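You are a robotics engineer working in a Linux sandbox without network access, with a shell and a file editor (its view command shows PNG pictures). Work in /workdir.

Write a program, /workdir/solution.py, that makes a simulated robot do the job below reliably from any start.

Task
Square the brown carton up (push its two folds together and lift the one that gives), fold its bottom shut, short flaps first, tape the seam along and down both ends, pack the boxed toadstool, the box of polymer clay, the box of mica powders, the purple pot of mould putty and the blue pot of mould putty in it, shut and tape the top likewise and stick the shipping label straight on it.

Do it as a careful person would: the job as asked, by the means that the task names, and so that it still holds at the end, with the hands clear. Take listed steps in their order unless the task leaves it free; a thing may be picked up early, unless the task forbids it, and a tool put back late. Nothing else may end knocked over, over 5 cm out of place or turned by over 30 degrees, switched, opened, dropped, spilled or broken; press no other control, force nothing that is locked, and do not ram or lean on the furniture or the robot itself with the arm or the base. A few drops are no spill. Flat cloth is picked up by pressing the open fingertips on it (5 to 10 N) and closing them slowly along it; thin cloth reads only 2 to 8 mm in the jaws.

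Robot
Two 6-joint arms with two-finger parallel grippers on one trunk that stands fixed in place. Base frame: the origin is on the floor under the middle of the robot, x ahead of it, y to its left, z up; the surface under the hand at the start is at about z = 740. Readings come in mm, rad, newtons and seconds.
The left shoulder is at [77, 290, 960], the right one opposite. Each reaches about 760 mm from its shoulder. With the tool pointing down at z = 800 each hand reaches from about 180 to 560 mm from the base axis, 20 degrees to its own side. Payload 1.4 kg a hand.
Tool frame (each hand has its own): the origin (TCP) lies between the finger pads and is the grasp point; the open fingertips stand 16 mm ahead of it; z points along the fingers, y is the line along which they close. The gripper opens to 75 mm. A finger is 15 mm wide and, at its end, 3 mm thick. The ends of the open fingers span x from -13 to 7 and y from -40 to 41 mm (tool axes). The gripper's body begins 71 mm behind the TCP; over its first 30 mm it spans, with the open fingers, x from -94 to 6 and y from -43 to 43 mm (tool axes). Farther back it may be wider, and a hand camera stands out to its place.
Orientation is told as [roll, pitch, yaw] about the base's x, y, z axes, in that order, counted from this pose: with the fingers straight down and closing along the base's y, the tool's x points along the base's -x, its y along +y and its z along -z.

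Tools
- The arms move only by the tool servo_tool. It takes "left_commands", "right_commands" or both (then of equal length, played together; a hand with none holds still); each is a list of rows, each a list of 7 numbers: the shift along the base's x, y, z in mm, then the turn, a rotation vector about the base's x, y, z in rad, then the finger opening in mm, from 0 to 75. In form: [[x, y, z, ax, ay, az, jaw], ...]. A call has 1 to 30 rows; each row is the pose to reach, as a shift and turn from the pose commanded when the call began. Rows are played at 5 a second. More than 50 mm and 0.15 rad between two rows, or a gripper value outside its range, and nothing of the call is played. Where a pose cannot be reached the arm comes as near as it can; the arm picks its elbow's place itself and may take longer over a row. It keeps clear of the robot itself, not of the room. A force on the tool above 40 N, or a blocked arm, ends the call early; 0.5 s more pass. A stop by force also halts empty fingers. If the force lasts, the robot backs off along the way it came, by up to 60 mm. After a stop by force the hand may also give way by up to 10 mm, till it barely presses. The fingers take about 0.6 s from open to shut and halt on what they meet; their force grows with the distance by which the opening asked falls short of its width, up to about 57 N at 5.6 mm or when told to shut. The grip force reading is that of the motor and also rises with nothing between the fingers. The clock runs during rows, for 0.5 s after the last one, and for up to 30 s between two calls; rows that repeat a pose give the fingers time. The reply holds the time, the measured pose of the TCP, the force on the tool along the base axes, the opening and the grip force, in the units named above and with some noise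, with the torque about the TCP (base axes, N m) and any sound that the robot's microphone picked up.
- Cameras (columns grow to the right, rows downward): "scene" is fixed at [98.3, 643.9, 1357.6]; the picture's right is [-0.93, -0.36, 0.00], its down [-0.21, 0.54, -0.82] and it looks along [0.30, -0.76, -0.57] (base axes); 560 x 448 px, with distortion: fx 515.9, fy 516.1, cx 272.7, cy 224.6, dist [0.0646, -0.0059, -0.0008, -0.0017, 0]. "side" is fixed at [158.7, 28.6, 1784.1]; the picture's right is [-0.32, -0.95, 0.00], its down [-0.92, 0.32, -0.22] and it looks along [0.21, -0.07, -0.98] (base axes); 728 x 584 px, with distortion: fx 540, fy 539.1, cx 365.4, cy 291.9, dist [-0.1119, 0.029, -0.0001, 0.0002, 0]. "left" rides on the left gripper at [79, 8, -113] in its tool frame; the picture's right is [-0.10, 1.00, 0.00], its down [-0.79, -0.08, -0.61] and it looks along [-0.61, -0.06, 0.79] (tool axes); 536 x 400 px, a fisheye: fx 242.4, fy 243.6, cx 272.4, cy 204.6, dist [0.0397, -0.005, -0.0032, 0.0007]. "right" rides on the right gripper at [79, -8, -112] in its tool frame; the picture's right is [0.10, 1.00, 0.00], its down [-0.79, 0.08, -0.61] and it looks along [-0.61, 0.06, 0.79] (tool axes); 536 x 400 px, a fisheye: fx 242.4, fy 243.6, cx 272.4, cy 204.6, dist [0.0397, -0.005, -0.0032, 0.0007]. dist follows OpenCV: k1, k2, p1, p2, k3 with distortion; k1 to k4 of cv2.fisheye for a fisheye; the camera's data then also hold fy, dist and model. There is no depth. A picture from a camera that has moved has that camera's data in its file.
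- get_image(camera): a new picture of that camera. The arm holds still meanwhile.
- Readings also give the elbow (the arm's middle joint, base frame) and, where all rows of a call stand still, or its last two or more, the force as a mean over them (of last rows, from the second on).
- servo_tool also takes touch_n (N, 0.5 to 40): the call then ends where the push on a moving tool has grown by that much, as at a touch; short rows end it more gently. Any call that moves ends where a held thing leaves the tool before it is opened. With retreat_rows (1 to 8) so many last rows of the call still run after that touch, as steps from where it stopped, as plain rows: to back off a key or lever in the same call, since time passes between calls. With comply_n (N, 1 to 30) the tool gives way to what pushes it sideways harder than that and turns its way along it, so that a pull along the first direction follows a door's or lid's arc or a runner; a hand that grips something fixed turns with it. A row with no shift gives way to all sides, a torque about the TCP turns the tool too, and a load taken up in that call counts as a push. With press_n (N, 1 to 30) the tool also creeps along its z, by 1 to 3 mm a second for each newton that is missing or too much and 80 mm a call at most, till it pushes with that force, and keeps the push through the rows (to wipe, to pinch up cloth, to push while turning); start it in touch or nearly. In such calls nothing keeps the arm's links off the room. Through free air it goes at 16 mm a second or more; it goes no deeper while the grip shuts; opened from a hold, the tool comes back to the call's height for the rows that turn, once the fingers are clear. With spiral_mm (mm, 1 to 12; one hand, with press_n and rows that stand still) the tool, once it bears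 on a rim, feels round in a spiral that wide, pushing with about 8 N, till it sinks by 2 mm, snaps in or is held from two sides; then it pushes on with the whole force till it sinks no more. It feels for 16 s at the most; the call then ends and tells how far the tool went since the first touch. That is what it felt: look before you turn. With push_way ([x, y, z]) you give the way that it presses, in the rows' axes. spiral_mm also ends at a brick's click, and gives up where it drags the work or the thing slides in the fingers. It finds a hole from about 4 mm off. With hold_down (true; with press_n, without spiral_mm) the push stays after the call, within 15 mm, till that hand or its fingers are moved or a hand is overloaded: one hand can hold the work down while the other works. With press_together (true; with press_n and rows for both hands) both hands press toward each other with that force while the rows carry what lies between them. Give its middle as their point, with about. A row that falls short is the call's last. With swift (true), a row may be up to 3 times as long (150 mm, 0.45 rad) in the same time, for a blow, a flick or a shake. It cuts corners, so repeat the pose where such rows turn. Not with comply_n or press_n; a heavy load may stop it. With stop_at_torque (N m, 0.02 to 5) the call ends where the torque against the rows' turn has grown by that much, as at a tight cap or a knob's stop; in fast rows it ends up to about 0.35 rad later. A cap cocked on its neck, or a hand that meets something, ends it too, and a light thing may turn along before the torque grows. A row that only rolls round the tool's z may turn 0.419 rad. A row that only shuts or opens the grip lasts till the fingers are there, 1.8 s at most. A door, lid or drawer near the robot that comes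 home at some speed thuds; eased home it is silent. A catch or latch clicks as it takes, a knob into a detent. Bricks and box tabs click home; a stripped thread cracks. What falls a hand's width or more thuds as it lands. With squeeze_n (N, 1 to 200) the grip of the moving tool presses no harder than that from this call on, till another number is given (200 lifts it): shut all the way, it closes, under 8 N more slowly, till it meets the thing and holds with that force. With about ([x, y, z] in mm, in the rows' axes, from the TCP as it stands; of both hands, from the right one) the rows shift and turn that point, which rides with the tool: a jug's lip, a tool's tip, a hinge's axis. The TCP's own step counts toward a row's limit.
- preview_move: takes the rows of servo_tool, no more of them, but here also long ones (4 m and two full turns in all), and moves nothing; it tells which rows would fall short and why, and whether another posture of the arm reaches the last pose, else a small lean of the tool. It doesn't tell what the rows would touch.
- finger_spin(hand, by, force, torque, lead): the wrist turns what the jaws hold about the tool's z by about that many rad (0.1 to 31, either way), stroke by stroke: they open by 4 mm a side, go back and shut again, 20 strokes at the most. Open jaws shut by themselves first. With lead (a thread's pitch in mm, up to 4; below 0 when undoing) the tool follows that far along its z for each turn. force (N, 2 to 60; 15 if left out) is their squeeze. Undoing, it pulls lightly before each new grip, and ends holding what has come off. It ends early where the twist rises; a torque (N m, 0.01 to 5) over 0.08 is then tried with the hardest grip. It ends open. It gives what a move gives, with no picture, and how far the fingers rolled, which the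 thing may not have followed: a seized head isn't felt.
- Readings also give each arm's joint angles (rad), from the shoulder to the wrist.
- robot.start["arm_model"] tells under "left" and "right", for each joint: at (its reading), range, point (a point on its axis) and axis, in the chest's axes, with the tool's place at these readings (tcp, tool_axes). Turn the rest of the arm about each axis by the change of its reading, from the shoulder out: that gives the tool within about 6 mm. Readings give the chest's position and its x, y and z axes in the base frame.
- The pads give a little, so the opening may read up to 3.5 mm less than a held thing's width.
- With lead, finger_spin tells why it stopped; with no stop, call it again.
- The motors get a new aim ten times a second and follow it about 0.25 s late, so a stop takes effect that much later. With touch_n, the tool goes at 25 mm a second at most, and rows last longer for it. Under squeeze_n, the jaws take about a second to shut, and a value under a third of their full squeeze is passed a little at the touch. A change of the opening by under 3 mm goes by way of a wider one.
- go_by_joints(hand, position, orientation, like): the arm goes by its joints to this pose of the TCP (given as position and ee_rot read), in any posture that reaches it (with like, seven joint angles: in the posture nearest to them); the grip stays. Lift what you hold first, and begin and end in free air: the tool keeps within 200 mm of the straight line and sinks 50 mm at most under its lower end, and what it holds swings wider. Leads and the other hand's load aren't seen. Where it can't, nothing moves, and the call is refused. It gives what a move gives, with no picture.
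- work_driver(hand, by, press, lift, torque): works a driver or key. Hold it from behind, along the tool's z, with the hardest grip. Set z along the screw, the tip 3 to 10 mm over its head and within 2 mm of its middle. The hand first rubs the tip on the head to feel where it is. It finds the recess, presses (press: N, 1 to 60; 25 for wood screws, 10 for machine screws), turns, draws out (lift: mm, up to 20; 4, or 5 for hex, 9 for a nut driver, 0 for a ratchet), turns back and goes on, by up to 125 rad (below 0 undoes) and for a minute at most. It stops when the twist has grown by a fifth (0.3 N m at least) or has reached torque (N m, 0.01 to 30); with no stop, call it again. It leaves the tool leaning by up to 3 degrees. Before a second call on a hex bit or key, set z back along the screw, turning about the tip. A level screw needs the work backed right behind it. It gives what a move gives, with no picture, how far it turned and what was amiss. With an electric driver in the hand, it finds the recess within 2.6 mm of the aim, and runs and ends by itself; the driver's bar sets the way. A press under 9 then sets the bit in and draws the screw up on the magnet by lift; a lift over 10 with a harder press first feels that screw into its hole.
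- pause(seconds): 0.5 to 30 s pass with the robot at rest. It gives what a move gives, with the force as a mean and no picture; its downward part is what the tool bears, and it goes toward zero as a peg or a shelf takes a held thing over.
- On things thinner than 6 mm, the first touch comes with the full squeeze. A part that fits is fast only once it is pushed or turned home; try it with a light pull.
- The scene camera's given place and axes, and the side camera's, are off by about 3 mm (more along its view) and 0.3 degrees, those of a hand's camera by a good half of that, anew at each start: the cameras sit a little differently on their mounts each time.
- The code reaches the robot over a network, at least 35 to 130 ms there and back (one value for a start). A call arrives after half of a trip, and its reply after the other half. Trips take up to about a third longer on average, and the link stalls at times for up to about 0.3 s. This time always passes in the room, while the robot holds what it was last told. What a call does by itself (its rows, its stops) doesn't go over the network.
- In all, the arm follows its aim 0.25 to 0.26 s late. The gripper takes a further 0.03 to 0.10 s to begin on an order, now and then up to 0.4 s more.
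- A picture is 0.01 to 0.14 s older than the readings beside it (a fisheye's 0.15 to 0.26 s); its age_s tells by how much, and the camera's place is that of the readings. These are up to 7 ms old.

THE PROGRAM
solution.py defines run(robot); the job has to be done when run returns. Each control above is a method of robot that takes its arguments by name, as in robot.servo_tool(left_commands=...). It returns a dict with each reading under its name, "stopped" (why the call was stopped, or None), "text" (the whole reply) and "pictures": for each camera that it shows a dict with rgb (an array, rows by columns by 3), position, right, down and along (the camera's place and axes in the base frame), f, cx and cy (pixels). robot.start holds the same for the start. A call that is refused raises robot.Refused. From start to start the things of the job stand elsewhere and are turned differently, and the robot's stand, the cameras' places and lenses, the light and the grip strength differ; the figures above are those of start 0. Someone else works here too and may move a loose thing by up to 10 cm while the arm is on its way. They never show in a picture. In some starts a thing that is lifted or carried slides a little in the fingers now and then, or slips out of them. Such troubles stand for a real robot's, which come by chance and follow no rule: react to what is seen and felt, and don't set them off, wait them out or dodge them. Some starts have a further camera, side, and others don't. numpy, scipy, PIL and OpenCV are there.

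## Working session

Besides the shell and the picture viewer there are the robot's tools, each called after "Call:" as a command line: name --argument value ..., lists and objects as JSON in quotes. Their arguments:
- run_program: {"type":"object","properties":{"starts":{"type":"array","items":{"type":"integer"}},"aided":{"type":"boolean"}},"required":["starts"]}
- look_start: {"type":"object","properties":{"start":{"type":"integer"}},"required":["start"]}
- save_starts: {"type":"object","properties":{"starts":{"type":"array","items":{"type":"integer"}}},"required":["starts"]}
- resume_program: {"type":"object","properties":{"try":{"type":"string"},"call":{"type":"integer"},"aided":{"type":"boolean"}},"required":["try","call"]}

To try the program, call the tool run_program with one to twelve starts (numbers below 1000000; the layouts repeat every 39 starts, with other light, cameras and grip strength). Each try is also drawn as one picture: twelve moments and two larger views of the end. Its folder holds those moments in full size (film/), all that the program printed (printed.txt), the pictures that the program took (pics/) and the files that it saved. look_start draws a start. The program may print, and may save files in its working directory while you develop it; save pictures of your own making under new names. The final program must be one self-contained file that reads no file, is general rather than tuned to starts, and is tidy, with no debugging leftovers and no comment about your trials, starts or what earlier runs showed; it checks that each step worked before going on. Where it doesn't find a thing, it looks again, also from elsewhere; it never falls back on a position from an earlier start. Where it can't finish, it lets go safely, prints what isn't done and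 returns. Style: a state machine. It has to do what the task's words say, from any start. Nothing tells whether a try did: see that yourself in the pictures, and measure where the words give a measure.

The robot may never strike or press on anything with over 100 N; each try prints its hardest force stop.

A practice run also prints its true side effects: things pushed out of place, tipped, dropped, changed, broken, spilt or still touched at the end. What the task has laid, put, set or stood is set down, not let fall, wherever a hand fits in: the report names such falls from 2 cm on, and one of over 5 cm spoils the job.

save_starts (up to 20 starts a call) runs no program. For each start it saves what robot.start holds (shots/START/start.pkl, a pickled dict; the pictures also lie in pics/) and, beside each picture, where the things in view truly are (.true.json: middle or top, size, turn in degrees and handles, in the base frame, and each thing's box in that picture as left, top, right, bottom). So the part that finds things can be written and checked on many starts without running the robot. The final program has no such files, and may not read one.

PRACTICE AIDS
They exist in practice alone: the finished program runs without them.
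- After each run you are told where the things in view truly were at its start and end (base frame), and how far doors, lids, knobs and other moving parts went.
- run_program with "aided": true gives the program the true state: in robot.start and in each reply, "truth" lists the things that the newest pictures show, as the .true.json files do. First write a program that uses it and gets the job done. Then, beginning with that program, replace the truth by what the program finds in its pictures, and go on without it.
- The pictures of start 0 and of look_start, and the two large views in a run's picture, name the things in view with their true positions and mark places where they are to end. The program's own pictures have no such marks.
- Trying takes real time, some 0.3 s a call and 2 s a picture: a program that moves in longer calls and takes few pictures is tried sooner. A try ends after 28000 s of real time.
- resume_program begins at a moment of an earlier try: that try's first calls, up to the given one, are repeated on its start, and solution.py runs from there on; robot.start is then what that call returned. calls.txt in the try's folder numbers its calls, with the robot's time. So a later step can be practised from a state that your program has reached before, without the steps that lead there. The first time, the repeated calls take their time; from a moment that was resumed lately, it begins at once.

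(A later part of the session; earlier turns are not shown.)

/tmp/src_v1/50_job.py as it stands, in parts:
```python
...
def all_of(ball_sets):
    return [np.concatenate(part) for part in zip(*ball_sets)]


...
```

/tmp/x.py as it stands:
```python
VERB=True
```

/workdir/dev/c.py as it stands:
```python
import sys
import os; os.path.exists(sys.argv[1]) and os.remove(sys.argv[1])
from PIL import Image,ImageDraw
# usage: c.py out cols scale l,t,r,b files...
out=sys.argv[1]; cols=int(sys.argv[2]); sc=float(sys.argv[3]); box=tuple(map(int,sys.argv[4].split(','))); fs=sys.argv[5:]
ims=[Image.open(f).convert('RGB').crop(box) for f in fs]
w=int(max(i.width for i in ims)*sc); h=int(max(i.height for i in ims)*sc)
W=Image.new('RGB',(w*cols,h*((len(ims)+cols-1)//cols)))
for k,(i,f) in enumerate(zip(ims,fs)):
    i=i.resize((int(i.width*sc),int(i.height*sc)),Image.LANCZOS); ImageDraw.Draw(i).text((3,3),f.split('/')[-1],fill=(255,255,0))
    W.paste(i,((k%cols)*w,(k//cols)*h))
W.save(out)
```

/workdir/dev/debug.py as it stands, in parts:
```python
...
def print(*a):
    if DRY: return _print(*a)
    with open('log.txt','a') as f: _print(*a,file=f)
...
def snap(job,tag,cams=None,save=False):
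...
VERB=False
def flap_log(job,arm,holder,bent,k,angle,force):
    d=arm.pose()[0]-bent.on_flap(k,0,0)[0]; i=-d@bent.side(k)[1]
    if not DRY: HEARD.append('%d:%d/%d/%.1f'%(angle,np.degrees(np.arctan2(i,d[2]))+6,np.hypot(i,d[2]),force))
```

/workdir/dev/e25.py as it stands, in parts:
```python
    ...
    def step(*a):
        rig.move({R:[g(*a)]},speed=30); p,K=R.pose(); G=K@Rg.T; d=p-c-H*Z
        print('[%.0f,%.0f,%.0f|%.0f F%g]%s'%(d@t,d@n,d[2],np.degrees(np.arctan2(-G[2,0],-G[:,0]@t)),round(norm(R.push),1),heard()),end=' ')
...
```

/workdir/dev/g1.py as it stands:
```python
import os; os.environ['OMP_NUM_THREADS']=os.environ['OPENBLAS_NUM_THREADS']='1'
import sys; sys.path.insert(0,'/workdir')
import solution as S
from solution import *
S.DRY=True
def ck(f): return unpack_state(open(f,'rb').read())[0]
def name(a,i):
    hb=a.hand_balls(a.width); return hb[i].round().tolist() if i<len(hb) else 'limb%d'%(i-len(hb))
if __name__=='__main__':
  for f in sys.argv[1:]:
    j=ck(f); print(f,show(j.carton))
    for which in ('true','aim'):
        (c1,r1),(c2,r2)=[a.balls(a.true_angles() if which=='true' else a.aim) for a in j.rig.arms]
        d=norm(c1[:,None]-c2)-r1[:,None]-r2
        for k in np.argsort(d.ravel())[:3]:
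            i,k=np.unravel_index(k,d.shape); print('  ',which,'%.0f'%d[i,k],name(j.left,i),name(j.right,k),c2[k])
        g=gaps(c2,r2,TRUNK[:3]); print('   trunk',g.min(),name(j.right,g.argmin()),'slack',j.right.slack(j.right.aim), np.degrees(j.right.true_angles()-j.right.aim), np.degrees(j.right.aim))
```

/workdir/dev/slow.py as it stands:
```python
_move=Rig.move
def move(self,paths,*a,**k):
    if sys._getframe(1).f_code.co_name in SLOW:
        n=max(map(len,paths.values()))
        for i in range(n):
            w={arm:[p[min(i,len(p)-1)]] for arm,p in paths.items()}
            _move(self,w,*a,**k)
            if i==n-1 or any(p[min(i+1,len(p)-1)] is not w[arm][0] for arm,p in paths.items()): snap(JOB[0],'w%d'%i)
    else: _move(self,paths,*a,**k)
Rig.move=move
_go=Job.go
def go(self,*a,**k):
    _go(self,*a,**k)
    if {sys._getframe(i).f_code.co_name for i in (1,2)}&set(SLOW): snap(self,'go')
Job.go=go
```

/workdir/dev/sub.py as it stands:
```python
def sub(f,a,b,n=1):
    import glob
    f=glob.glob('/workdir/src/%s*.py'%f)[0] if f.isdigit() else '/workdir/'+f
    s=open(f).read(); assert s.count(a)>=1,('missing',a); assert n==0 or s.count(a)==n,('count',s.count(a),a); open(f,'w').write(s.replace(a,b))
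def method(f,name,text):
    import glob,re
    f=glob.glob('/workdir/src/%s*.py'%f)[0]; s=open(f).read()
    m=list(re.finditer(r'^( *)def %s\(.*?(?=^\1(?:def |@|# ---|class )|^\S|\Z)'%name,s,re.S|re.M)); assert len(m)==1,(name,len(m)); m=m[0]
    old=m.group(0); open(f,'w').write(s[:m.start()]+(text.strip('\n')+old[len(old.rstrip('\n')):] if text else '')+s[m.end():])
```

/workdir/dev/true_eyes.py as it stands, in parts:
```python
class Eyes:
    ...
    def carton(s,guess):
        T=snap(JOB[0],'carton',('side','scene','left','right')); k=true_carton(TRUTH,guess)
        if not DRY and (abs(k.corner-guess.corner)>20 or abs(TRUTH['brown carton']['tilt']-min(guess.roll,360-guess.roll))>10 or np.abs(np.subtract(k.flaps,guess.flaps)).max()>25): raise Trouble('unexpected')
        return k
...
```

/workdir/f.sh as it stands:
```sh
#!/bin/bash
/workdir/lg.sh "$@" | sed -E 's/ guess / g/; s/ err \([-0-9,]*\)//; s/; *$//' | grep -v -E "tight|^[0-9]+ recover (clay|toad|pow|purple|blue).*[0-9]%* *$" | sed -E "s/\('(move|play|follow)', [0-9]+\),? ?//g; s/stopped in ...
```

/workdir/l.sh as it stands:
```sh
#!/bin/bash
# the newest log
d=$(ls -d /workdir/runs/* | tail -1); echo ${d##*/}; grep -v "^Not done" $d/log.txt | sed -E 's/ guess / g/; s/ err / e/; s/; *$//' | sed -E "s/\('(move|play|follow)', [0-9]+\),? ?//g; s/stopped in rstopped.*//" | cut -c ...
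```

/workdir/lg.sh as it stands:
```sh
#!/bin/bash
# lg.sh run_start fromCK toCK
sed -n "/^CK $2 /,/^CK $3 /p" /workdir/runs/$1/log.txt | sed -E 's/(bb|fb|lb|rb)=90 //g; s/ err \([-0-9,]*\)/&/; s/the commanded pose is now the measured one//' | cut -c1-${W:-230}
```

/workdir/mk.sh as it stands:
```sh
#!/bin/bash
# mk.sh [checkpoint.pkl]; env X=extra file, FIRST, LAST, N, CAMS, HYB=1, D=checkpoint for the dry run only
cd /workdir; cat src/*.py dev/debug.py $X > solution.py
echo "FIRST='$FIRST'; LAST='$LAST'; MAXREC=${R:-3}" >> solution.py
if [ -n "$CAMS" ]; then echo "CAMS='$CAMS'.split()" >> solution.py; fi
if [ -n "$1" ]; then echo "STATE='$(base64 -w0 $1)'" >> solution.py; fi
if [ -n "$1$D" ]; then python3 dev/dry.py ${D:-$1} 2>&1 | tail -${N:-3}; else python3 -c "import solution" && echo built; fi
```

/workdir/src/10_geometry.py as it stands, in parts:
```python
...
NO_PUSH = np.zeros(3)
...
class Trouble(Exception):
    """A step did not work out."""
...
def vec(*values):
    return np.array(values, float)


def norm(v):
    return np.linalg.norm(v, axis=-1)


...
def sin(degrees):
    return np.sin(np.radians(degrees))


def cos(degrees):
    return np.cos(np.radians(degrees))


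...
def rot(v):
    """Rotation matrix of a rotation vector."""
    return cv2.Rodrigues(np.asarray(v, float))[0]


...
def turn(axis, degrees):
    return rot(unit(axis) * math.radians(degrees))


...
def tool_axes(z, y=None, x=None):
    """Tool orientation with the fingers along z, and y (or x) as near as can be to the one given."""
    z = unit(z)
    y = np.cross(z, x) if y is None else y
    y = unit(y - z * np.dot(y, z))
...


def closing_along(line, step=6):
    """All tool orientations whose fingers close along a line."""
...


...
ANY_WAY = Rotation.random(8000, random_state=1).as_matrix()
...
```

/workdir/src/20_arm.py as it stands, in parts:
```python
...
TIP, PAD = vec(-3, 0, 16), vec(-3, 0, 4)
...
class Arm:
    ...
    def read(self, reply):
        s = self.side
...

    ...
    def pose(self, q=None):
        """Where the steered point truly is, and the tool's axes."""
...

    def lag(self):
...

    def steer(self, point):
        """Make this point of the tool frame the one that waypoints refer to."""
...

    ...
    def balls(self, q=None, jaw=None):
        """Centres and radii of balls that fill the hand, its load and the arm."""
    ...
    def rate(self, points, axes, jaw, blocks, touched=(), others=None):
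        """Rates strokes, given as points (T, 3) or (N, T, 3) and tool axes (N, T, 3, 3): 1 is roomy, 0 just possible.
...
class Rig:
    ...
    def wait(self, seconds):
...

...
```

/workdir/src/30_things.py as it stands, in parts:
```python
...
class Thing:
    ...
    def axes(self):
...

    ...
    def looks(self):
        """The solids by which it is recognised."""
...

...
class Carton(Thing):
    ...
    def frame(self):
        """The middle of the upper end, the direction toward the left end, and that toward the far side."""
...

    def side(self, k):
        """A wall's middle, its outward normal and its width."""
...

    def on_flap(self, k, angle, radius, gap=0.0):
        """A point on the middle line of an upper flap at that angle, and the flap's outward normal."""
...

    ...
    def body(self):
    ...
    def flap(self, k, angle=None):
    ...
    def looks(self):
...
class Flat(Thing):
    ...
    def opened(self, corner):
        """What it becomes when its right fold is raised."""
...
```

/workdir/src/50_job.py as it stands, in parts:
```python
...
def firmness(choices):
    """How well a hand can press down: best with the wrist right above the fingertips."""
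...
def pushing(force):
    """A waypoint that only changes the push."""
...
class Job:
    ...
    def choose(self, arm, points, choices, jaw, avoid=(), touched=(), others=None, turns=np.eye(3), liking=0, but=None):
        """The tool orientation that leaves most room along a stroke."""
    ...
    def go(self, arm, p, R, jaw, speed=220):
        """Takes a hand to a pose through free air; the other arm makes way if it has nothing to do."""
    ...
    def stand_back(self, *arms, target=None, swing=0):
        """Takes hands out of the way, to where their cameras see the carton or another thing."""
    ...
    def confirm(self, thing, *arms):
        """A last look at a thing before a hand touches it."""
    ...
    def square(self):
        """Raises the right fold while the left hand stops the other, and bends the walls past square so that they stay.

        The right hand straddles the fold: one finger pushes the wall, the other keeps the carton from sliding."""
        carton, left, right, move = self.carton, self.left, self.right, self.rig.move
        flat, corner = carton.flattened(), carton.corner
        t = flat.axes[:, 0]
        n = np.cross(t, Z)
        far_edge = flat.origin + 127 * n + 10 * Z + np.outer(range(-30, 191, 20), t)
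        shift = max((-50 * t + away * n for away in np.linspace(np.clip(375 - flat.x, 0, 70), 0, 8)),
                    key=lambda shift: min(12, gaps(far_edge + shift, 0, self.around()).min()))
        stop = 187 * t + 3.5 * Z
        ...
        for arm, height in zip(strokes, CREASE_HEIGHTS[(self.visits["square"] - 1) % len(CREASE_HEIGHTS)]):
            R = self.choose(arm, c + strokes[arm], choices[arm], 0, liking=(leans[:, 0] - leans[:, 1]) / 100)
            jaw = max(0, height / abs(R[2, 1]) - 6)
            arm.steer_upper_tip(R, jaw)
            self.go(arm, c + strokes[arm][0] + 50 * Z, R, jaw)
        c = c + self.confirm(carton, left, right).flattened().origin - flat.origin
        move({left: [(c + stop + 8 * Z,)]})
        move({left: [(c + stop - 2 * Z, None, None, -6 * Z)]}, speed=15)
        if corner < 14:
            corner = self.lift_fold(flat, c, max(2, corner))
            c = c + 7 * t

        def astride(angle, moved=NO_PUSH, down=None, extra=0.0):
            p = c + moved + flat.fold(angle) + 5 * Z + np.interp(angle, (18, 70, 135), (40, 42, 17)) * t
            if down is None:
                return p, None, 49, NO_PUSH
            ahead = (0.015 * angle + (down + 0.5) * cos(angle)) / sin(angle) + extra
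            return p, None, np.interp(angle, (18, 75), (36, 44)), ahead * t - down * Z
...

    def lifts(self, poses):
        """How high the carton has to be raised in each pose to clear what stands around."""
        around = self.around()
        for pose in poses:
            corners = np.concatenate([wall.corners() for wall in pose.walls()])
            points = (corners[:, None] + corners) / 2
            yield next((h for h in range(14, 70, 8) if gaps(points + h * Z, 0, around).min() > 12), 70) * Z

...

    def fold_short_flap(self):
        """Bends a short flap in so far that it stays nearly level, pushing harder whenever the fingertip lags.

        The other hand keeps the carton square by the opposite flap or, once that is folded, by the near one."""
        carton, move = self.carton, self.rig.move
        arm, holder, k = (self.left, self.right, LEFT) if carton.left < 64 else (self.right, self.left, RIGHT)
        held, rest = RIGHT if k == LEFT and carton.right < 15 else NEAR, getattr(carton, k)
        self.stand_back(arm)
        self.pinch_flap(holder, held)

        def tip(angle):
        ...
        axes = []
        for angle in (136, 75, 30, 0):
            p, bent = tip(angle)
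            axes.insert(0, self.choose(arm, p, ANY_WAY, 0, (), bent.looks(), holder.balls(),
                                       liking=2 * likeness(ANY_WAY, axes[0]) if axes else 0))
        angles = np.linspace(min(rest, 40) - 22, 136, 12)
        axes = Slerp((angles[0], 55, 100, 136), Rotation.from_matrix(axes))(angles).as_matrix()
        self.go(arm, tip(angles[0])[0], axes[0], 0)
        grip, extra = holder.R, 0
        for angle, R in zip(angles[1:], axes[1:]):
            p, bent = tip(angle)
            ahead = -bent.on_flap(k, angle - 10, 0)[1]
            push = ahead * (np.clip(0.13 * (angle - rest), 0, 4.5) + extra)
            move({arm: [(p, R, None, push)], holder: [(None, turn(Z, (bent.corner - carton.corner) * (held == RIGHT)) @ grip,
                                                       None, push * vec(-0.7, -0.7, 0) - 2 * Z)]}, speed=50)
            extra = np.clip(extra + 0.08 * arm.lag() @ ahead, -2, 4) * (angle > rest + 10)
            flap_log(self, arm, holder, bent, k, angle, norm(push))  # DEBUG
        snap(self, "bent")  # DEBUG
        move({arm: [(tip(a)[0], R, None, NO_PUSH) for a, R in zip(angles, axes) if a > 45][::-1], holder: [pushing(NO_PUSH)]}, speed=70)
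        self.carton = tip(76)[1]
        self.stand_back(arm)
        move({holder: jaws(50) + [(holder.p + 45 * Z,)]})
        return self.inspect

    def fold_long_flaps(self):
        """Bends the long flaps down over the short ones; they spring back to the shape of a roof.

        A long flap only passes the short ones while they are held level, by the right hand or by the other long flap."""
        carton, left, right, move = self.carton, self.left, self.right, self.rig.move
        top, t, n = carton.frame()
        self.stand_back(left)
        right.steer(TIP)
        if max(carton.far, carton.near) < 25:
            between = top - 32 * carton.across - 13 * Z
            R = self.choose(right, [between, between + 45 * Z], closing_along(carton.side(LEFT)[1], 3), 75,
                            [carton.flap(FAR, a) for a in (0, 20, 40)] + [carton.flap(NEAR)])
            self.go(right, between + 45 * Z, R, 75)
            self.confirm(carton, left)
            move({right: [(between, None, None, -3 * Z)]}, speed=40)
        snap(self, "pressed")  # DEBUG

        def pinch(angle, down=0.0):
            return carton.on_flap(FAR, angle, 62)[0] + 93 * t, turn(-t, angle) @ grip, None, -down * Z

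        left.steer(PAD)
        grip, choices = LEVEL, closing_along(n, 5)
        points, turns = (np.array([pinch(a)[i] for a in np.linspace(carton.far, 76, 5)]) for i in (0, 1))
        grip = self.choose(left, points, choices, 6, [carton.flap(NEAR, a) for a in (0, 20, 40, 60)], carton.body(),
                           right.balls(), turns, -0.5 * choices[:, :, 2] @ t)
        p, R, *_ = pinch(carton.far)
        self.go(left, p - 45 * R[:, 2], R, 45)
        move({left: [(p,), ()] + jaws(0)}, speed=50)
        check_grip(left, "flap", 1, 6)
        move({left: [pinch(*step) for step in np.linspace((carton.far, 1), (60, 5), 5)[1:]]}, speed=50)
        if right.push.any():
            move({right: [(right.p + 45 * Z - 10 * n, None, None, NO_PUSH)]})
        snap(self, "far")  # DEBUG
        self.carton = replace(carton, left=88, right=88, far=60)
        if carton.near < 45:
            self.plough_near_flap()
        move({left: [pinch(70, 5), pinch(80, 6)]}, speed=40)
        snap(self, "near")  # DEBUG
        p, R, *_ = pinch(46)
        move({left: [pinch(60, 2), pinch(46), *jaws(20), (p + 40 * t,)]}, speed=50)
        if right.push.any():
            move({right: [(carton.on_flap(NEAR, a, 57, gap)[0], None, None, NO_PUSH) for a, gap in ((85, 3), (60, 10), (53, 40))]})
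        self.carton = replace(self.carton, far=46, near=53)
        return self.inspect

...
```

```bash
cd /workdir && cp src/50_job.py old/50_straddle.py && cat > /tmp/e.py <<'EOF'
import sys; sys.path.insert(0,'dev')
from sub import *
s=open('src/50_job.py').read()
a=s.index("        if corner < 14:\n            corner = self.lift_fold"); b=s.index("    def lifts(self")
s=s[:a]+'''        pivot = self.lift_fold(flat, c, max(2, corner))

        def fold(angle, moved, down):
            ahead = (1.6 + down * cos(angle)) / sin(angle)
            return pivot + moved + flat.fold(angle), None, None, max(ahead, 1.2) * t - down * Z

        leaning = rot((math.asin(-left.R[:, 2] @ t) - math.radians(42)) * n) @ left.R
        stop = c + stop + 10 * Z
        move({left: [(stop, None, None, -3 * t), (stop - 50 * t,), (stop + shift,), (None, leaning, None, -2.5 * t)],
              right: [fold(80, NO_PUSH, 2), fold(84, -50 * t, 2), *[fold(a, shift, 2) for a in (88, 95, 104)], fold(110, shift, 4)]}, speed=40)
        snap(self, "shifted")  # DEBUG
        move({left: [(left.p + 22 * t + 15 * Z, None, None, NO_PUSH), (left.p + 45 * t + 60 * Z,), (left.p + 130 * t + 130 * Z,)]})
        move({right: [fold(a, shift, 4) for a in range(117, 139, 7)]}, speed=60)
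        self.rig.wait(2)
        snap(self, "over")  # DEBUG
        move({right: [(pivot + shift + flat.fold(a), None, None, NO_PUSH) for a in range(125, 74, -10)]
              + [(pivot + shift + flat.fold(75) + 40 * Z - 20 * t,)]}, speed=70)
        self.carton = replace(flat, x=flat.x + shift[0], y=flat.y + shift[1]).opened(84)
        return self.inspect

    def lift_fold(self, flat, c, begin):
        """Pushes the two folds together and lifts the right one; gives the carton's middle as the right hand feels it.

        The carton only gives if each fold is pushed at the height of its crease. So one finger of each hand stands on
        the table, and the jaws are opened till the tip of the other one is at that height."""
        left, right, move = self.left, self.right, self.rig.move
        t, first, on_table = flat.axes[:, 0], c + flat.fold(begin), begin < 6
        move({right: [(first - 8 * t + 8 * Z,)]})
        move({left: [(), pushing(-6 * Z - 2 * t), pushing(-6 * Z - 3 * t), pushing(-6 * Z - 4 * t)],
              right: [(first + along * t, None, None, (ahead * t - down * Z) * on_table)
                      for along, ahead, down in ((-8, 0, 2), (0, 2, 2), (4, 4.5, 2.5), (7, 8, 3.5))]}, speed=6)
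        snap(self, "push")  # DEBUG
        pivot = c + right.pose()[0] - first
        steps = [(a, force if begin < 10 else min(force, 7))
                 for a, force in ((10, 8), (12, 22), (14, 22), (22, 13), (35, 7), (50, 5), (63, 4), (77, 3)) if a > begin]
        for part in filter(None, (steps[:-2], steps[-2:])):
            move({left: [pushing(-6 * Z - 0.85 * force * t) for _, force in part],
                  right: [(pivot + flat.fold(a), None, None, force * t - a / 30 * Z) for a, force in part]}, speed=40)
            snap(self, "up")  # DEBUG
            if abs(right.lag() @ t) > 20:
                move({left: [pushing(-3 * Z)], right: [(first - 25 * t + 5 * Z, None, None, NO_PUSH)]}, speed=40)
                raise Trouble("the fold does not give")
        return pivot

'''+s[b:]
open('src/50_job.py','w').write(s)
sub('50','''so that they stay.

        The right hand straddles the fold: one finger pushes the wall, the other keeps the carton from sliding."""''','''so that they stay."""''')
EOF
python3 /tmp/e.py; echo "SLOW=('square',)" > /tmp/x.py;  X="dev/slow.py /tmp/x.py" R=1 LAST=stand_up N=3 ./mk.sh runs/079_start0/ck_104.pkl | cut -c1-100
```

```text
CK 139 stand_up t=61
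Not done: shutting and taping the bottom, packing the box of polymer clay, packing the boxed toadsto
time 61 cpu 0
```

Call:
resume_program --try "079_start0" --call 104 --aided true

```text
start 0: the program ran to its end; ended at 244 s after 74 calls; force stops 0; side effects: none; picture: runs/080_start0/film.png
truly, at the start (base frame, mm): brown carton middle [304.0, -113.0, 742.0], turned -85.0 degrees; boxed toadstool middle [444.0, 34.0, 761.0], turned -29.0 degrees; brown carton inside top [260.0, -116.0, 818.0], turned -85.0 degrees; box of polymer clay middle [561.0, 48.0, 757.0], turned -9.0 degrees; box of mica powders middle [473.0, 170.0, 756.0], turned 106.0 degrees; pot of mould putty middle [385.0, 164.0, 761.0], turned 79.0 degrees; pot of mould putty middle [298.0, 50.0, 761.0], turned 152.0 degrees; shipping label middle [606.0, -346.0, 815.0], turned -109.0 degrees; brown carton back wall middle [316.0, -262.0, 751.0], turned to 178.0 degrees (shut 90.0, open 0.0); brown carton back top flap middle [405.0, -255.0, 751.0], turned to 0.0 degrees (shut 90.0, open 0.0); brown carton front top flap middle [393.0, -106.0, 742.0], turned to 0.0 degrees (shut 90.0, open 0.0); brown carton left wall middle [302.0, -83.0, 748.0], turned to 2.0 degrees (shut 90.0, open 0.0); brown carton back bottom flap middle [228.0, -269.0, 751.0], turned to 0.0 degrees (shut 90.0, open 0.0); brown carton left top flap middle [386.0, -76.0, 748.0], turned to 0.0 degrees (shut 90.0, open 0.0); brown carton front bottom flap middle [216.0, -120.0, 742.0], turned to 0.0 degrees (shut 90.0, open 0.0); brown carton left bottom flap middle [217.0, -90.0, 748.0], turned to 0.0 degrees (shut 90.0, open 0.0)
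truly, at the end (base frame, mm): brown carton middle [367.0, -138.0, 742.0], turned -90.0 degrees; boxed toadstool middle [440.0, 52.0, 761.0], turned -29.0 degrees; box of polymer clay middle [561.0, 48.0, 757.0], turned -9.0 degrees; box of mica powders middle [473.0, 170.0, 756.0], turned 106.0 degrees; pot of mould putty middle [385.0, 164.0, 761.0], turned 79.0 degrees; pot of mould putty middle [291.0, 54.0, 761.0], turned 152.0 degrees; shipping label middle [606.0, -346.0, 815.0], turned -109.0 degrees; brown carton back wall middle [367.0, -139.0, 895.0], turned to 90.1 degrees (shut 90.0, open 0.0); brown carton right wall middle [367.0, -245.0, 819.0], turned to 89.9 degrees (shut 90.0, open 0.0); brown carton right bottom flap middle [282.0, -246.0, 818.0], turned to -0.0 degrees (shut 90.0, open 0.0); brown carton back top flap middle [456.0, -138.0, 895.0], turned to 0.0 degrees (shut 90.0, open 0.0); brown carton back bottom flap middle [278.0, -139.0, 895.0], turned to 0.0 degrees (shut 90.0, open 0.0); brown carton left wall middle [367.0, -32.0, 819.0], turned to 89.9 degrees (shut 90.0, open 0.0); brown carton right top flap middle [452.0, -245.0, 818.0], turned to -0.0 degrees (shut 90.0, open 0.0); brown carton left top flap middle [452.0, -32.0, 819.0], turned to 0.8 degrees (shut 90.0, open 0.0); brown carton left bottom flap middle [282.0, -32.0, 819.0], turned to -0.0 degrees (shut 90.0, open 0.0)
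truly, parts that move: brown carton back wall turns from 90 (shut) to 0 (open) degrees: 178 at the start, 45 to 178 on the way, 90.1 at the end; brown carton back top flap turns from 90 (shut) to 0 (open) degrees: 0 at the start, 0 to 0 on the way, 0 at the end; brown carton front top flap turns from 90 (shut) to 0 (open) degrees: 0 at the start, 0 to 1.8 on the way, 1.1 at the end; brown carton left wall turns from 90 (shut) to 0 (open) degrees: 2 at the start, 2 to 135 on the way, 89.9 at the end; brown carton back bottom flap turns from 90 (shut) to 0 (open) degrees: 0 at the start, 0 to 0 on the way, 0 at the end; brown carton left top flap turns from 90 (shut) to 0 (open) degrees: 0 at the start, 0 to 0.8 on the way, 0.8 at the end; brown carton front bottom flap turns from 90 (shut) to 0 (open) degrees: 0 at the start, 0 to 0 on the way, 0 at the end; brown carton left bottom flap turns from 90 (shut) to 0 (open) degrees: 0 at the start, 0 to 0 on the way, -0 at the end
```

```bash
cd /workdir && W=130 ./l.sh | grep -v "confirm\| go "; W=330 ./f.sh 079_start11 708 728 | tail -5;  W=330 ./f.sh 079_start6 789 807 | tail -5; ./f.sh 079_start3 840 860; ./f.sh 079_start8 781 801
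```

```text
080_start0
7 w0  (304,-113,742|95,0) l(1,1,2)w5 r(2,2,1)w9 
8 w0  (304,-113,742|95,0) l(-1,3,1)w5 r(2,2,1)w9 MOVED putty2 8
9 push  (302,-100,742|94,0) l(-2,2,2)w4 r(-4,6,-1)w8 
10 up lw=51 (301,-101,742|94,0) l(-2,2,1)w4 r(-3,0,1)w9 
11 up lw=79 (301,-102,743|94,1) l(-1,2,1)w4 r(-2,-1,1)w9 
12 w0 lw=83 (301,-103,745|94,2) l(-3,2,-6)w4 r(-2,0,1)w9 
13 w1 lw=90 (307,-155,747|93,3) l(0,1,-4)w5 r(-2,3,2)w9 
14 w2 lw=94 (365,-150,750|88,4) l(1,-3,0)w5 r(-6,-4,0)w9 
15 w3 lw=106 (365,-156,753|89,5) l(-1,-8,7)w4 r(1,0,-1)w9 
16 w4 lw=116 (365,-156,752|89,6) l(0,-8,8)w4 r(0,1,-3)w9 
17 w5 lw=122 (365,-158,753|89,6) l(1,-8,9)w5 r(1,-3,-4)w9 
18 shifted lw=122 (365,-158,753|89,6) l(1,-8,9)w5 r(1,-3,-4)w9 
19 w0 lw=116 (364,-157,742|90,0) l(-4,-2,-1)w5 r(0,-2,-4)w9 MOVED toadstool 18
20 w1 lw=116 (364,-157,742|90,0) l(-3,0,1)w5 r(0,-1,-4)w9 
21 w2 lw=116 (364,-157,742|90,0) l(-3,1,-3)w5 r(0,-1,-4)w9 
22 w0 lw=123 (364,-157,742|90,0) l(-3,1,-2)w5 r(-3,-1,-5)w9 
23 w1 lw=129 (365,-156,742|90,0) l(-3,1,-2)w5 r(-2,-2,-5)w9 
24 w2 lw=135 (365,-154,742|90,0) l(-3,1,-2)w5 r(-3,-4,-4)w9 
25 w3 lw=135 (367,-139,742|90,0) l(-3,1,-2)w5 r(0,-1,8)w9 
26 over lw=135 (367,-138,742|90,0) l(-2,2,-2)w5 r(0,-1,8)w9 
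27 w0 lw=125 (367,-139,742|90,0) l(-2,2,-2)w5 r(-1,3,2)w9 
28 w1 lw=116 (367,-139,742|90,0) l(-2,2,-2)w5 r(-2,4,1)w9 
29 w2 lw=105 (367,-138,742|90,0) l(-2,2,-2)w5 r(-2,4,2)w9 
30 w3 lw=95 (367,-138,742|90,0) l(-2,2,-2)w5 r(-2,3,2)w9 
31 w4 lw=90 (367,-138,742|90,0) l(-2,2,-2)w5 r(0,-1,0)w9 
32 w5 lw=90 (367,-138,742|90,0) l(-2,2,-2)w5 r(0,-1,0)w9 
33 w6 lw=90 (367,-138,742|90,0) l(-2,2,-2)w5 r(1,1,-1)w9 
34 find carton r0(364,-139,89)c90[0,0,0,0] g(10,-26,5,-6,0,0,0,0) e(0,1,1,2,0,0,0,0) 218/283/0% 
CK 178 stand_up t=243
96 far bt=-6 ft=60 lt=89 lw=88 rt=87 (524,-27,792|139,90) l(0,0,0)w3 r(-1,-1,-2)w75 
fold_long_flaps: a pose is out of reach
TROUBLE [('fold_long_flaps', 1698), ] left hand ou out of reachapproached as far as the arm can: row 5 (row 5: the arm would meet the robot's body; short by 6.0 mm and 0.105 rad)
97 trouble bt=90 ft=76 lt=90 lw=88 rt=90 (524,-27,792|139,90) l(0,0,0)w3 r(-1,-1,-1)w0 
CK 728 recover t=1185
120 far bt=-20 ft=56 lt=89 lw=88 rt=86 (452,-146,794|124,90) l(-1,-6,6)w3 r(10,-7,-2)w74 MOVED toadstool 7+MOVED clay 5+MOVED putty 4+MOVED putty2 7
fold_long_flaps: a pose is out of reach
TROUBLE [('fold_long_flaps', 1698), ] left hand ou out of reachapproached as far as the arm can: row 4 (row 4: the arm would meet the robot's body; short by 6.0 mm and 0.105 rad)
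121 trouble bt=-61 ft=70 lt=89 lw=88 rt=88 (452,-148,796|123,91) l(0,0,0)w3 r(-15,-10,-21)w0 
CK 807 recover t=1365
CK 840 fold_long_flaps t=1337
106 confirm carton r270(433,-90,130)c88[72,70,-9,-5] g(1,-1,0,-1,-2,-2,1,-1) 167/206/0% 
107 pressed bt=-5 lt=102 lw=88 rt=101 (494,-45,792|130,90) l(-1,0,1)w75 r(-3,-1,0)w75 
108 far bt=-9 ft=59 lt=88 lw=88 rt=87 (494,-46,792|130,90) l(-1,1,2)w3 r(2,-1,-2)w75 
fold_long_flaps: stopped in row 21 (right hand): the force on the tool passed its limit at 41 N (the readings are from after the stop)
TROUBLE [('fold_long_flaps', 1697), ('plough_near_flap', 1718), ] stopped in r the force on the tool passed its limit at 41 N (the readings are from after the stop)
109 trouble bt=-7 ft=59 lt=88 lw=88 rt=87 (499,-35,792|133,90) l(0,0,0)w3 r(0,0,0)w0 MOVED toadstool 13+MOVED clay 15+MOVED powders 8+MOVED putty 7+MOVED putty2 11
CK 860 recover t=1368
CK 781 fold_long_flaps t=1277
113 confirm carton r270(421,-106,133)c88[72,70,-9,-7] g(0,0,0,-1,0,-2,1,-1) 199/232/0% 
114 pressed bt=-7 ft=-9 lt=103 lw=88 rt=102 (477,-56,792|133,90) l(2,-2,0)w75 r(-1,-1,-1)w75 
115 far bt=-11 ft=59 lt=89 lw=88 rt=87 (477,-56,792|133,90) l(1,-1,1)w2 r(0,-1,-1)w75 
fold_long_flaps: stopped in row 21 (right hand): the force on the tool passed its limit at 44 N (the readings are from after the stop)
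TROUBLE [('fold_long_flaps', 1697), ('plough_near_flap', 1718), ] stopped in r the force on the tool passed its limit at 44 N (the readings are from after the stop)
116 trouble bt=-11 ft=59 lt=89 lw=88 rt=87 (478,-56,792|133,90) l(0,0,0)w2 r(0,0,0)w0 
CK 801 recover t=1309
```

```bash
cd /workdir && python3 - <<'EOF'
import sys; sys.path.insert(0,'dev')
from sub import *
sub('50','(stop, None, None, -3 * t), (stop - 50 * t,), (stop + shift,), (None, leaning, None, -2.5 * t)','(stop, None, None, -2.6 * t), (stop - 50 * t,), (stop + shift,), (None, leaning, None, -1.8 * t)')
sub('50','for a in (88, 95, 104)], fold(110, shift, 4)]','for a in (88, 95, 103)], fold(108, shift, 4)]')
sub('50','for a in range(117, 139, 7)]','for a in range(115, 137, 7)]')
EOF
echo "SLOW=('plough_near_flap',)" > /tmp/x.py;  X="dev/slow.py /tmp/x.py" R=1 LAST=tape N=3 ./mk.sh runs/079_start8/ck_781.pkl | cut -c1-100; python3 dev/g1.py runs/079_start11/ck_728.pkl runs/079_start6/ck_807.pkl | grep -v aim; python3 - <<'EOF'
import sys; sys.path.insert(0,'/workdir/dev')
from g1 import *
for f in ('079_start11/ck_728','079_start6/ck_807','079_start13/ck_811','079_start8/ck_844'):
    j=ck('runs/%s.pkl'%f); a=j.left; F=np.array([*j.carton.frame()[1:],Z]); print(np.degrees(a.q),F@a.R[:,2],F@a.R[:,0])
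EOF
W=330 ./f.sh 079_start6 829 838 | tail -4
```

```text
CK 803 tape t=45
Not done: shutting and taping the top, sticking the label on, putting the tape gun back
time 45 cpu 1
runs/079_start11/ck_728.pkl r270(477,-86,139)c87[88,88,60,-8]
   true 78 [-8.0, 3.0, 14.0, 2.0] [-33.0, 4.0, -13.0, 5.0] [475.2 -81.2 878.8]
   true 78 [-20.0, 4.0, 1.0, 4.0] [-25.0, 10.0, -40.0, 10.0] [462.2 -86.8 903.9]
   true 78 [-8.0, 3.0, 14.0, 2.0] [-46.0, 6.0, -28.0, 7.0] [480.3 -72.3 896. ]
   trunk 141.11501755254062 limb9 slack 0.5064548658138648 [ 0.1  0.4 -0.5  0.8  0.4  0.1] [ 26.   42.   74.7  53.5  85.5 -22.2]
   trunk 141.84973315280672 limb9 slack 0.5064548658138648 [ 0.1  0.4 -0.5  0.8  0.4  0.1] [ 26.   42.   74.7  53.5  85.5 -22.2]
runs/079_start6/ck_807.pkl r270(385,-188,124)c87[88,88,60,-8]
   true 19 [-83.0, 13.0, -57.0, 12.0] [-6.0, 30.0, -76.0, 12.0] [ 331.4 -189.4  917.1]
   true 23 [-62.0, 11.0, -44.0, 10.0] [-6.0, 30.0, -76.0, 12.0] [ 331.4 -189.4  917.1]
   true 35 [-83.0, 30.0, -76.0, 12.0] [-6.0, 30.0, -76.0, 12.0] [ 331.4 -189.4  917.1]
   trunk 106.8818814674338 [84.0, -8.0, -119.0, 16.0] slack 0.8084648868003096 [-0.4  3.   1.4  0.4  0.6 -0.3] [ 19.   14.6 114.9  39.9  86.9 -14.9]
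   trunk 118.3808323531434 [84.0, -8.0, -119.0, 16.0] slack 0.8084648868003096 [-0.4  3.   1.4  0.4  0.6 -0.3] [ 19.   14.6 114.9  39.9  86.9 -14.9]
[ 57.6  47.9 131.5 -79.6 128.8 -73.6] [-0.9  0.4 -0.1] [ 0.4  0.9 -0.2]
[ 73.7  47.9  97.5 -12.8 156.4 -40.1] [-0.6  0.8 -0.2] [ 0.8  0.5 -0.2]
[ 58.8  47.5 130.9 -77.5 134.7 -76.4] [-0.9  0.5 -0.1] [ 0.5  0.9 -0.2]
[ 64.2  44.2 128.9 -60.2 157.8 -61.3] [-0.6  0.8 -0.1] [ 0.8  0.6 -0.1]
fold_long_flaps: a pose is out of reach
TROUBLE [('fold_long_flaps', 1697), ('plough_near_flap', 1716), ('go', 1349), ] right hand od out of reachapproached as far as the arm can: row 10 (row 10: the arm would meet the other arm; short by 16.0 mm and 0.07 rad)
127 trouble bt=-33 ft=60 lt=89 lw=88 rt=87 (450,-147,792|124,90) l(-1,-1,1)w3 r(0,0,0)w0 
CK 838 recover t=1404
```

Call:
resume_program --try "079_start8" --call 781 --aided true

```text
start 8: the program ran to its end; ended at 1330 s after 42 calls; force stops 1, the hardest at 41 N; side effects: none; picture: runs/081_start8/film.png
truly, at the start (base frame, mm): brown carton middle [401.0, -42.0, 742.0], turned -70.0 degrees; boxed toadstool middle [540.0, 221.0, 761.0], turned -120.0 degrees; brown carton inside top [359.0, -57.0, 818.0], turned -70.0 degrees; box of polymer clay middle [344.0, 150.0, 757.0], turned 118.0 degrees; box of mica powders middle [575.0, 76.0, 756.0], turned -100.0 degrees; pot of mould putty middle [436.0, 182.0, 761.0], turned 30.0 degrees; pot of mould putty middle [299.0, 251.0, 761.0], turned -52.0 degrees; shipping label middle [705.0, -348.0, 815.0], turned -92.0 degrees; brown carton left bottom flap middle [311.0, -43.0, 748.0], turned to 0.0 degrees (shut 90.0, open 0.0); brown carton front bottom flap middle [318.0, -72.0, 742.0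], turned to 0.0 degrees (shut 90.0, open 0.0); brown carton left wall middle [391.0, -13.0, 748.0], turned to 2.0 degrees (shut 90.0, open 0.0); brown carton back bottom flap middle [369.0, -213.0, 751.0], turned to 0.0 degrees (shut 90.0, open 0.0); brown carton back wall middle [453.0, -182.0, 751.0], turned to 178.0 degrees (shut 90.0, open 0.0); brown carton right wall middle [463.0, -211.0, 744.0], turned to 2.0 degrees (shut 90.0, open 0.0); brown carton left top flap middle [470.0, 16.0, 748.0], turned to 0.0 degrees (shut 90.0, open 0.0); brown carton front top flap middle [484.0, -11.0, 742.0], turned to 0.0 degrees (shut 90.0, open 0.0)
truly, at the end (base frame, mm): brown carton middle [643.0, 94.0, 792.0], turned -96.0 degrees; boxed toadstool middle [517.0, 39.0, 768.0], turned 91.0 degrees; brown carton inside top [566.0, 102.0, 748.0], turned -96.0 degrees; box of polymer clay middle [601.0, 26.0, 764.0], turned 88.0 degrees; pot of mould putty middle [607.0, 100.0, 764.0], turned 131.0 degrees; pot of mould putty middle [578.0, 177.0, 768.0], turned 41.0 degrees; shipping label middle [705.0, -348.0, 815.0], turned -92.0 degrees; brown carton back top flap middle [485.0, 106.0, 881.0], turned to -6.5 degrees (shut 90.0, open 0.0); brown carton right top flap middle [558.0, 31.0, 848.0], turned to 76.8 degrees (shut 90.0, open 0.0); brown carton front top flap middle [631.0, 96.0, 879.0], turned to 18.9 degrees (shut 90.0, open 0.0); red tape gun middle [446.0, -488.0, 769.0], turned 34.0 degrees; brown carton left top flap middle [574.0, 168.0, 842.0], turned to 85.8 degrees (shut 90.0, open 0.0); label feeder middle [731.0, -349.0, 777.0], turned -92.0 degrees; brown carton back wall middle [490.0, 105.0, 792.0], turned to 91.7 degrees (shut 90.0,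 open 0.0); brown carton right wall middle [556.0, -6.0, 792.0], turned to 88.3 degrees (shut 90.0, open 0.0); brown carton left wall middle [576.0, 206.0, 792.0], turned to 88.3 degrees (shut 90.0, open 0.0)
truly, parts that move: brown carton left bottom flap turns from 90 (shut) to 0 (open) degrees: 0 at the start, 0 to 154.5 on the way, 89.7 at the end; brown carton front bottom flap turns from 90 (shut) to 0 (open) degrees: 0 at the start, -2.6 to 90.3 on the way, 90 at the end; brown carton left wall turns from 90 (shut) to 0 (open) degrees: 2 at the start, 2 to 135 on the way, 88.3 at the end; brown carton back bottom flap turns from 90 (shut) to 0 (open) degrees: 0 at the start, -22.5 to 90.3 on the way, 90 at the end; brown carton back wall turns from 90 (shut) to 0 (open) degrees: 178 at the start, 45 to 178 on the way, 91.7 at the end; brown carton right wall turns from 90 (shut) to 0 (open) degrees: 2 at the start, 2 to 135 on the way, 88.3 at the end; brown carton left top flap turns from 90 (shut) to 0 (open) degrees: 0 at the start, -13.2 to 130 on the way, 85.8 at the end; brown carton front top flap turns from 90 (shut) to 0 (open) degrees: 0 at the start, -18.8 to 59.4 on the way, 18.9 at the end
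```

```bash
cd /workdir && W=130 ./l.sh | head -14; ls runs/081_start8/*.png | head -20 | xargs -n1 basename | tr '\n' ' '
```

```text
081_start8
113 confirm carton r270(421,-106,133)c88[72,70,-9,-7] g(0,0,0,-1,0,-2,1,-1) e(0,-1,0,-1,0,-2,1,-1) 195/235/0% 
114 pressed bb=90 bt=-7 lt=103 lw=88 rb=90 rt=102 (477,-56,792|133,90) l(2,-2,0)w75 r(-2,-1,-1)w75 
  tight fold_long_flaps 1666 left -1.00
115 far bb=90 bt=-11 ft=59 lb=90 lt=89 lw=88 rt=87 (477,-56,792|133,90) l(1,-2,1)w2 r(0,-2,-1)w75 
116 go bt=-11 fb=90 ft=59 lb=90 lt=89 lw=88 rt=87 (477,-56,792|133,90) l(1,-2,2)w2 r(0,-1,1)w0 
117 w0 bt=-11 fb=90 ft=59 lb=90 lt=89 lw=88 rt=87 (477,-56,792|133,90) l(0,-4,2)w2 r(-6,-5,2)w0 
118 w1 bt=-11 fb=90 ft=59 lb=90 lt=89 lw=88 rt=87 (477,-56,792|133,90) l(-1,-5,2)w2 r(-18,-14,5)w0 
119 w2 bt=-11 fb=90 ft=59 lb=90 lt=89 lw=88 rt=87 (477,-56,792|133,90) l(-1,-5,2)w2 r(-32,-28,8)w0 
120 w3 bt=-11 fb=90 ft=59 lb=90 lt=89 lw=88 rt=87 (477,-56,792|133,90) l(-1,-5,2)w2 r(-50,-45,14)w0 
121 w4 bt=-11 fb=90 ft=59 lb=90 lt=89 lw=88 rt=87 (477,-56,792|133,90) l(0,-4,1)w2 r(-60,-54,31)w0 
122 w5 bt=-11 fb=90 ft=59 lb=90 lt=89 lw=88 rt=87 (477,-56,792|133,90) l(0,-4,2)w2 r(-62,-56,43)w0 
fold_long_flaps: stopped in row 3 (right hand): the force on the tool passed its limit at 41 N (the readings are from after the st
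TROUBLE [('fold_long_flaps', 1678), ('plough_near_flap', 1699), ] stopped in r the force on the tool passed its limit at 41 N (the
film.png s114_pressed_scene.png s115_far_scene.png s116_go_scene.png s117_w_scene.png s118_w_scene.png s119_w_scene.png s120_w_scene.png s121_w_scene.png s122_w_scene.png s123_trouble_scene.png s124_trouble_scene.png 
```

```bash
cd /workdir && python3 dev/c.py /tmp/a.png 2 2 100,40,400,300 runs/081_start8/s116* runs/081_start8/s121*
```

```text
(no output)
```

View /tmp/a.png

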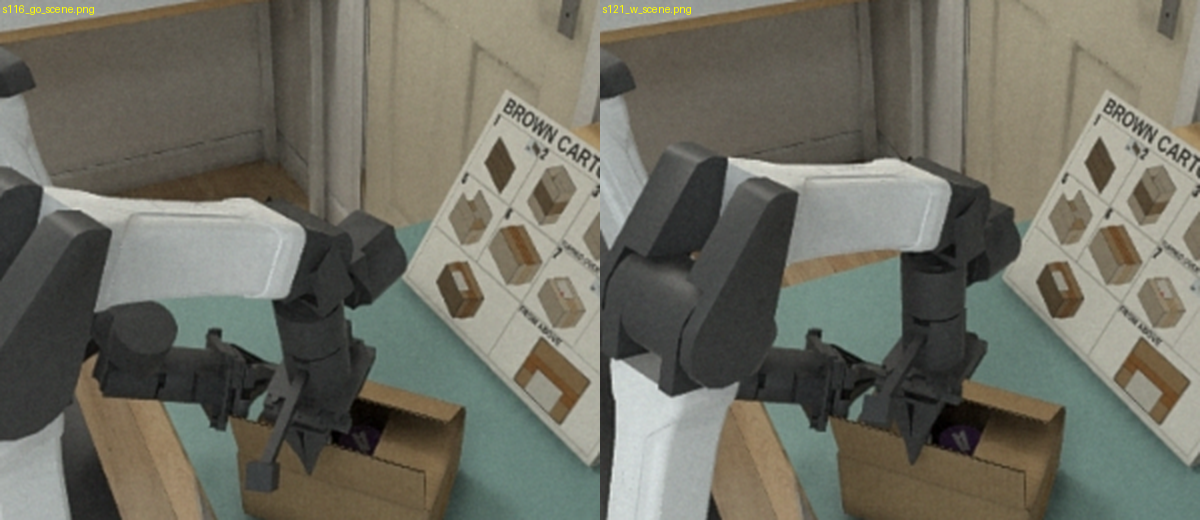

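```bash
cd /workdir && cp src/50_job.py old/50_pinchfar.py && cat > /tmp/e.py <<'EOF'
import sys; sys.path.insert(0,'dev')
from sub import *
s=open('src/50_job.py').read()
a=s.index("        grip, extra = holder.R, 0\n"); b=s.index('        snap(self, "bent")')
s=s[:a]+'''        self.push_flap(arm, k, 2, [(a, tip(a)[0], R, turn(Z, (tip(a)[1].corner - carton.corner) * (held == RIGHT)) @ holder.R)
                                   for a, R in zip(angles[1:], axes[1:])])
'''+s[b:]
s=s.replace('''    def fold_short_flap(self):
        """Bends a short flap in so far that it stays nearly level, pushing harder whenever the fingertip lags.
''','''    def push_flap(self, arm, k, hold, steps):
        """Folds a flap with a fingertip, which pushes harder whenever it lags; the other hand presses down and pushes back.

        A step is the flap's angle, the fingertip's place and the axes of both hands."""
        extra, rest = 0.0, getattr(self.carton, k)
        for angle, p, R, other in steps:
            ahead = -self.carton.on_flap(k, angle - 10, 0)[1]
            push = ahead * (np.clip(0.13 * (angle - rest), 0, 4.5) + extra)
            self.rig.move({arm: [(p, R, None, push)],
                           self.rig.other(arm): [(None, other, None, push * vec(-0.7, -0.7, 0) - hold * Z)]}, speed=50)
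            extra = np.clip(extra + 0.08 * arm.lag() @ ahead, -2, 4) * (angle > rest + 10)
            flap_log(self, arm, self.carton, k, angle, norm(push))  # DEBUG

    def fold_short_flap(self):
        """Bends a short flap in so far that it stays nearly level.
''')
open('src/50_job.py','w').write(s)
sub('dev/debug.py','def flap_log(job,arm,holder,bent','def flap_log(job,arm,bent')
method('50','plough_near_flap','')
method('50','fold_long_flaps','''    def fold_long_flaps(self):
        """Bends the long flaps down over the short ones; they spring back to the shape of a roof.

        A long flap only passes the short ones while they are held level, by the right hand or by the other long flap."""
        carton, left, right, move = self.carton, self.left, self.right, self.rig.move
        top, t, n = carton.frame()
        self.stand_back(left)
        right.steer(TIP)
        if max(carton.far, carton.near) < 30:
            hold, choices, jaw = top - 32 * carton.across - 13 * Z, closing_along(carton.side(LEFT)[1], 3), 75
        else:
            hold, choices, jaw = carton.on_flap(NEAR, carton.near, 76)[0] - 20 * t, closing_along(t, 3), 0
        R = self.choose(right, [hold, hold + 45 * Z], choices, jaw, [carton.flap(FAR, a) for a in (0, 20, 40)], [carton.flap(NEAR)])
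        self.go(right, hold + 45 * Z, R, jaw)
        self.confirm(carton, left)
        move({right: [(hold, None, None, -3.5 * Z)]}, speed=40)
        snap(self, "pressed")  # DEBUG

        plough = [(top + out * n + up * Z, None, None, ahead * np.interp(carton.near, (10, 45), (1, 0.3)) * n - down * Z)
                  for out, up, ahead, down in ((min(-112, 76 * sin(carton.near) - 105), 58, 0, 0), (-95, 58, 3, 1), (-80, 56, 6, 2),
                                               (-60, 53, 6, 3), (-35, 48, 5, 4), (-22, 30, 4, 6), (-20, 15, 2, 7), (-20, 3, 0, 7))]
        choices = np.array([tool_axes(-Z + lean * n, x=-n) for lean in (0.2, 0.3, 0.4, 0.5)])
        sloping = self.choose(right, [step[0] for step in plough], choices, 0, liking=-choices[:, :, 2] @ n)
        others = all_of([right.balls(), right.balls(right.angles(plough[-1][0], sloping), 0)])

        def tip(angle):
            return carton.on_flap(FAR, angle, 60, 5)[0] + 70 * t

        left.steer(TIP)
        angles = np.linspace(carton.far - 20, 68, 7)
        clear = left.rate(tip(carton.far)[None], ANY_WAY[:, None], 0, (), carton.looks())
        R = self.choose(left, [tip(a) for a in (angles[0], 45, 90)], ANY_WAY, 0, (), carton.body(), others,
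                        liking=np.minimum(clear, 0.6) + 0.5 * firmness(ANY_WAY))
        print("  far", np.array([t, n, Z]) @ R[:, 2], np.array([t, n, Z]) @ R[:, 0])  # DEBUG
        self.go(left, tip(angles[0]), R, 0)
        self.push_flap(left, FAR, 3.5, [(a, tip(a), R, None) for a in angles[1:]])
        snap(self, "far")  # DEBUG
        move({right: [(right.p + 20 * Z - 5 * n, None, None, NO_PUSH), (right.p + 50 * Z,)], left: [(tip(70), R, None, -5 * Z - n)]})
        move({left: [(tip(80),), (tip(90), R, None, -10 * Z)]}, speed=50)
        snap(self, "flat")  # DEBUG
        self.carton = replace(carton, left=89, right=89, far=90)
        self.go(right, plough[0][0], sloping, 0)
        for part in (plough[1:4], plough[4:]):
            move({right: part, left: [pushing(-10 * Z - 0.4 * (step[3] @ n) * n) for step in part]}, speed=50)
            snap(self, "near")  # DEBUG
            if right.lag() @ n > 32:
                raise Trouble("the near flap does not give")
        move({arm: [(carton.on_flap(k, a, 58, gap)[0] + along * t, None, None, NO_PUSH) for a, gap in ((85, 4), (60, 8), (52, 35))]
              for arm, k, along in ((left, FAR, 70), (right, NEAR, 0))})
        self.carton = replace(self.carton, far=52, near=52)
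        return self.inspect
''')
EOF
python3 /tmp/e.py; R=1 LAST=tape N=30 D="runs/079_start6/ck_789.pkl runs/075_start7/ck_196.pkl runs/079_start8/ck_781.pkl" ./mk.sh runs/079_start8/ck_781.pkl | grep -v "^Not\|^CK" | cut -c1-100
```

```text
== runs/079_start6/ck_789.pkl
  far [-0.6 -0.2 -0.8] [ 0.1  1.  -0.3]
time 46 cpu 1
== runs/075_start7/ck_196.pkl
  far [-0.6 -0.3 -0.8] [-0.1  1.  -0.3]
time 48 cpu 2
== runs/079_start8/ck_781.pkl
  far [-0.7 -0.3 -0.7] [ 0.6 -0.8 -0.2]
time 37 cpu 1
```

```bash
cd /workdir && cat > /tmp/e.py <<'EOF'
import sys; sys.path.insert(0,'dev')
from sub import *
s=open('src/50_job.py').read()
a=s.index("        if max(carton.far, carton.near) < 30:\n"); b=s.index('        snap(self, "pressed")')
s=s[:a]+'''        if max(carton.far, carton.near) < 30:
            between = top - 32 * carton.across - 13 * Z
            R = self.choose(right, [between, between + 45 * Z], closing_along(carton.side(LEFT)[1], 3), 75,
                            [carton.flap(FAR, a) for a in (0, 20, 40)] + [carton.flap(NEAR)])
            self.go(right, between + 45 * Z, R, 75)
            self.confirm(carton, left)
            move({right: [(between, None, None, -3.5 * Z)]}, speed=40)
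'''+s[b:]
open('src/50_job.py','w').write(s)
sub('50','def push_flap(self, arm, k, hold, steps)','def push_flap(self, arm, k, steps)')
sub('50','the other hand presses down and pushes back.','the other hand, if it bears on the\n        carton, pushes back.')
sub('50','extra, rest = 0.0, getattr(self.carton, k)','holder, extra, rest = self.rig.other(arm), 0.0, getattr(self.carton, k)')
sub('50','''            self.rig.move({arm: [(p, R, None, push)],
                           self.rig.other(arm): [(None, other, None, push * vec(-0.7, -0.7, 0) - hold * Z)]}, speed=50)''',
'''            back = push * vec(-0.7, -0.7, 0) * holder.push.any() + holder.push * Z
            self.rig.move({arm: [(p, R, None, push)], holder: [(None, other, None, back)]}, speed=50)''')
sub('50','''        self.push_flap(arm, k, 2, [(a, tip(a)[0], R, turn(Z, (tip(a)[1].corner - carton.corner) * (held == RIGHT)) @ holder.R)
                                   for''','''        move({holder: [pushing(-2 * Z)]})
        self.push_flap(arm, k, [(a, tip(a)[0], R, turn(Z, (tip(a)[1].corner - carton.corner) * (held == RIGHT)) @ holder.R)
                                for''')
sub('50','self.push_flap(left, FAR, 3.5, ','self.push_flap(left, FAR, ')
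sub('50','''        move({right: [(right.p + 20 * Z - 5 * n, None, None, NO_PUSH), (right.p + 50 * Z,)], left: [(tip(70), R, None, -5 * Z - n)]})''',
'''        if right.push.any():
            move({right: [(right.p + 20 * Z - 5 * n, None, None, NO_PUSH), (right.p + 50 * Z,)], left: [(tip(70), R, None, -5 * Z - n)]})''')
EOF
python3 /tmp/e.py; R=1 LAST=tape N=1 ./mk.sh runs/079_start8/ck_781.pkl
```

```text
time 36 cpu 1
```

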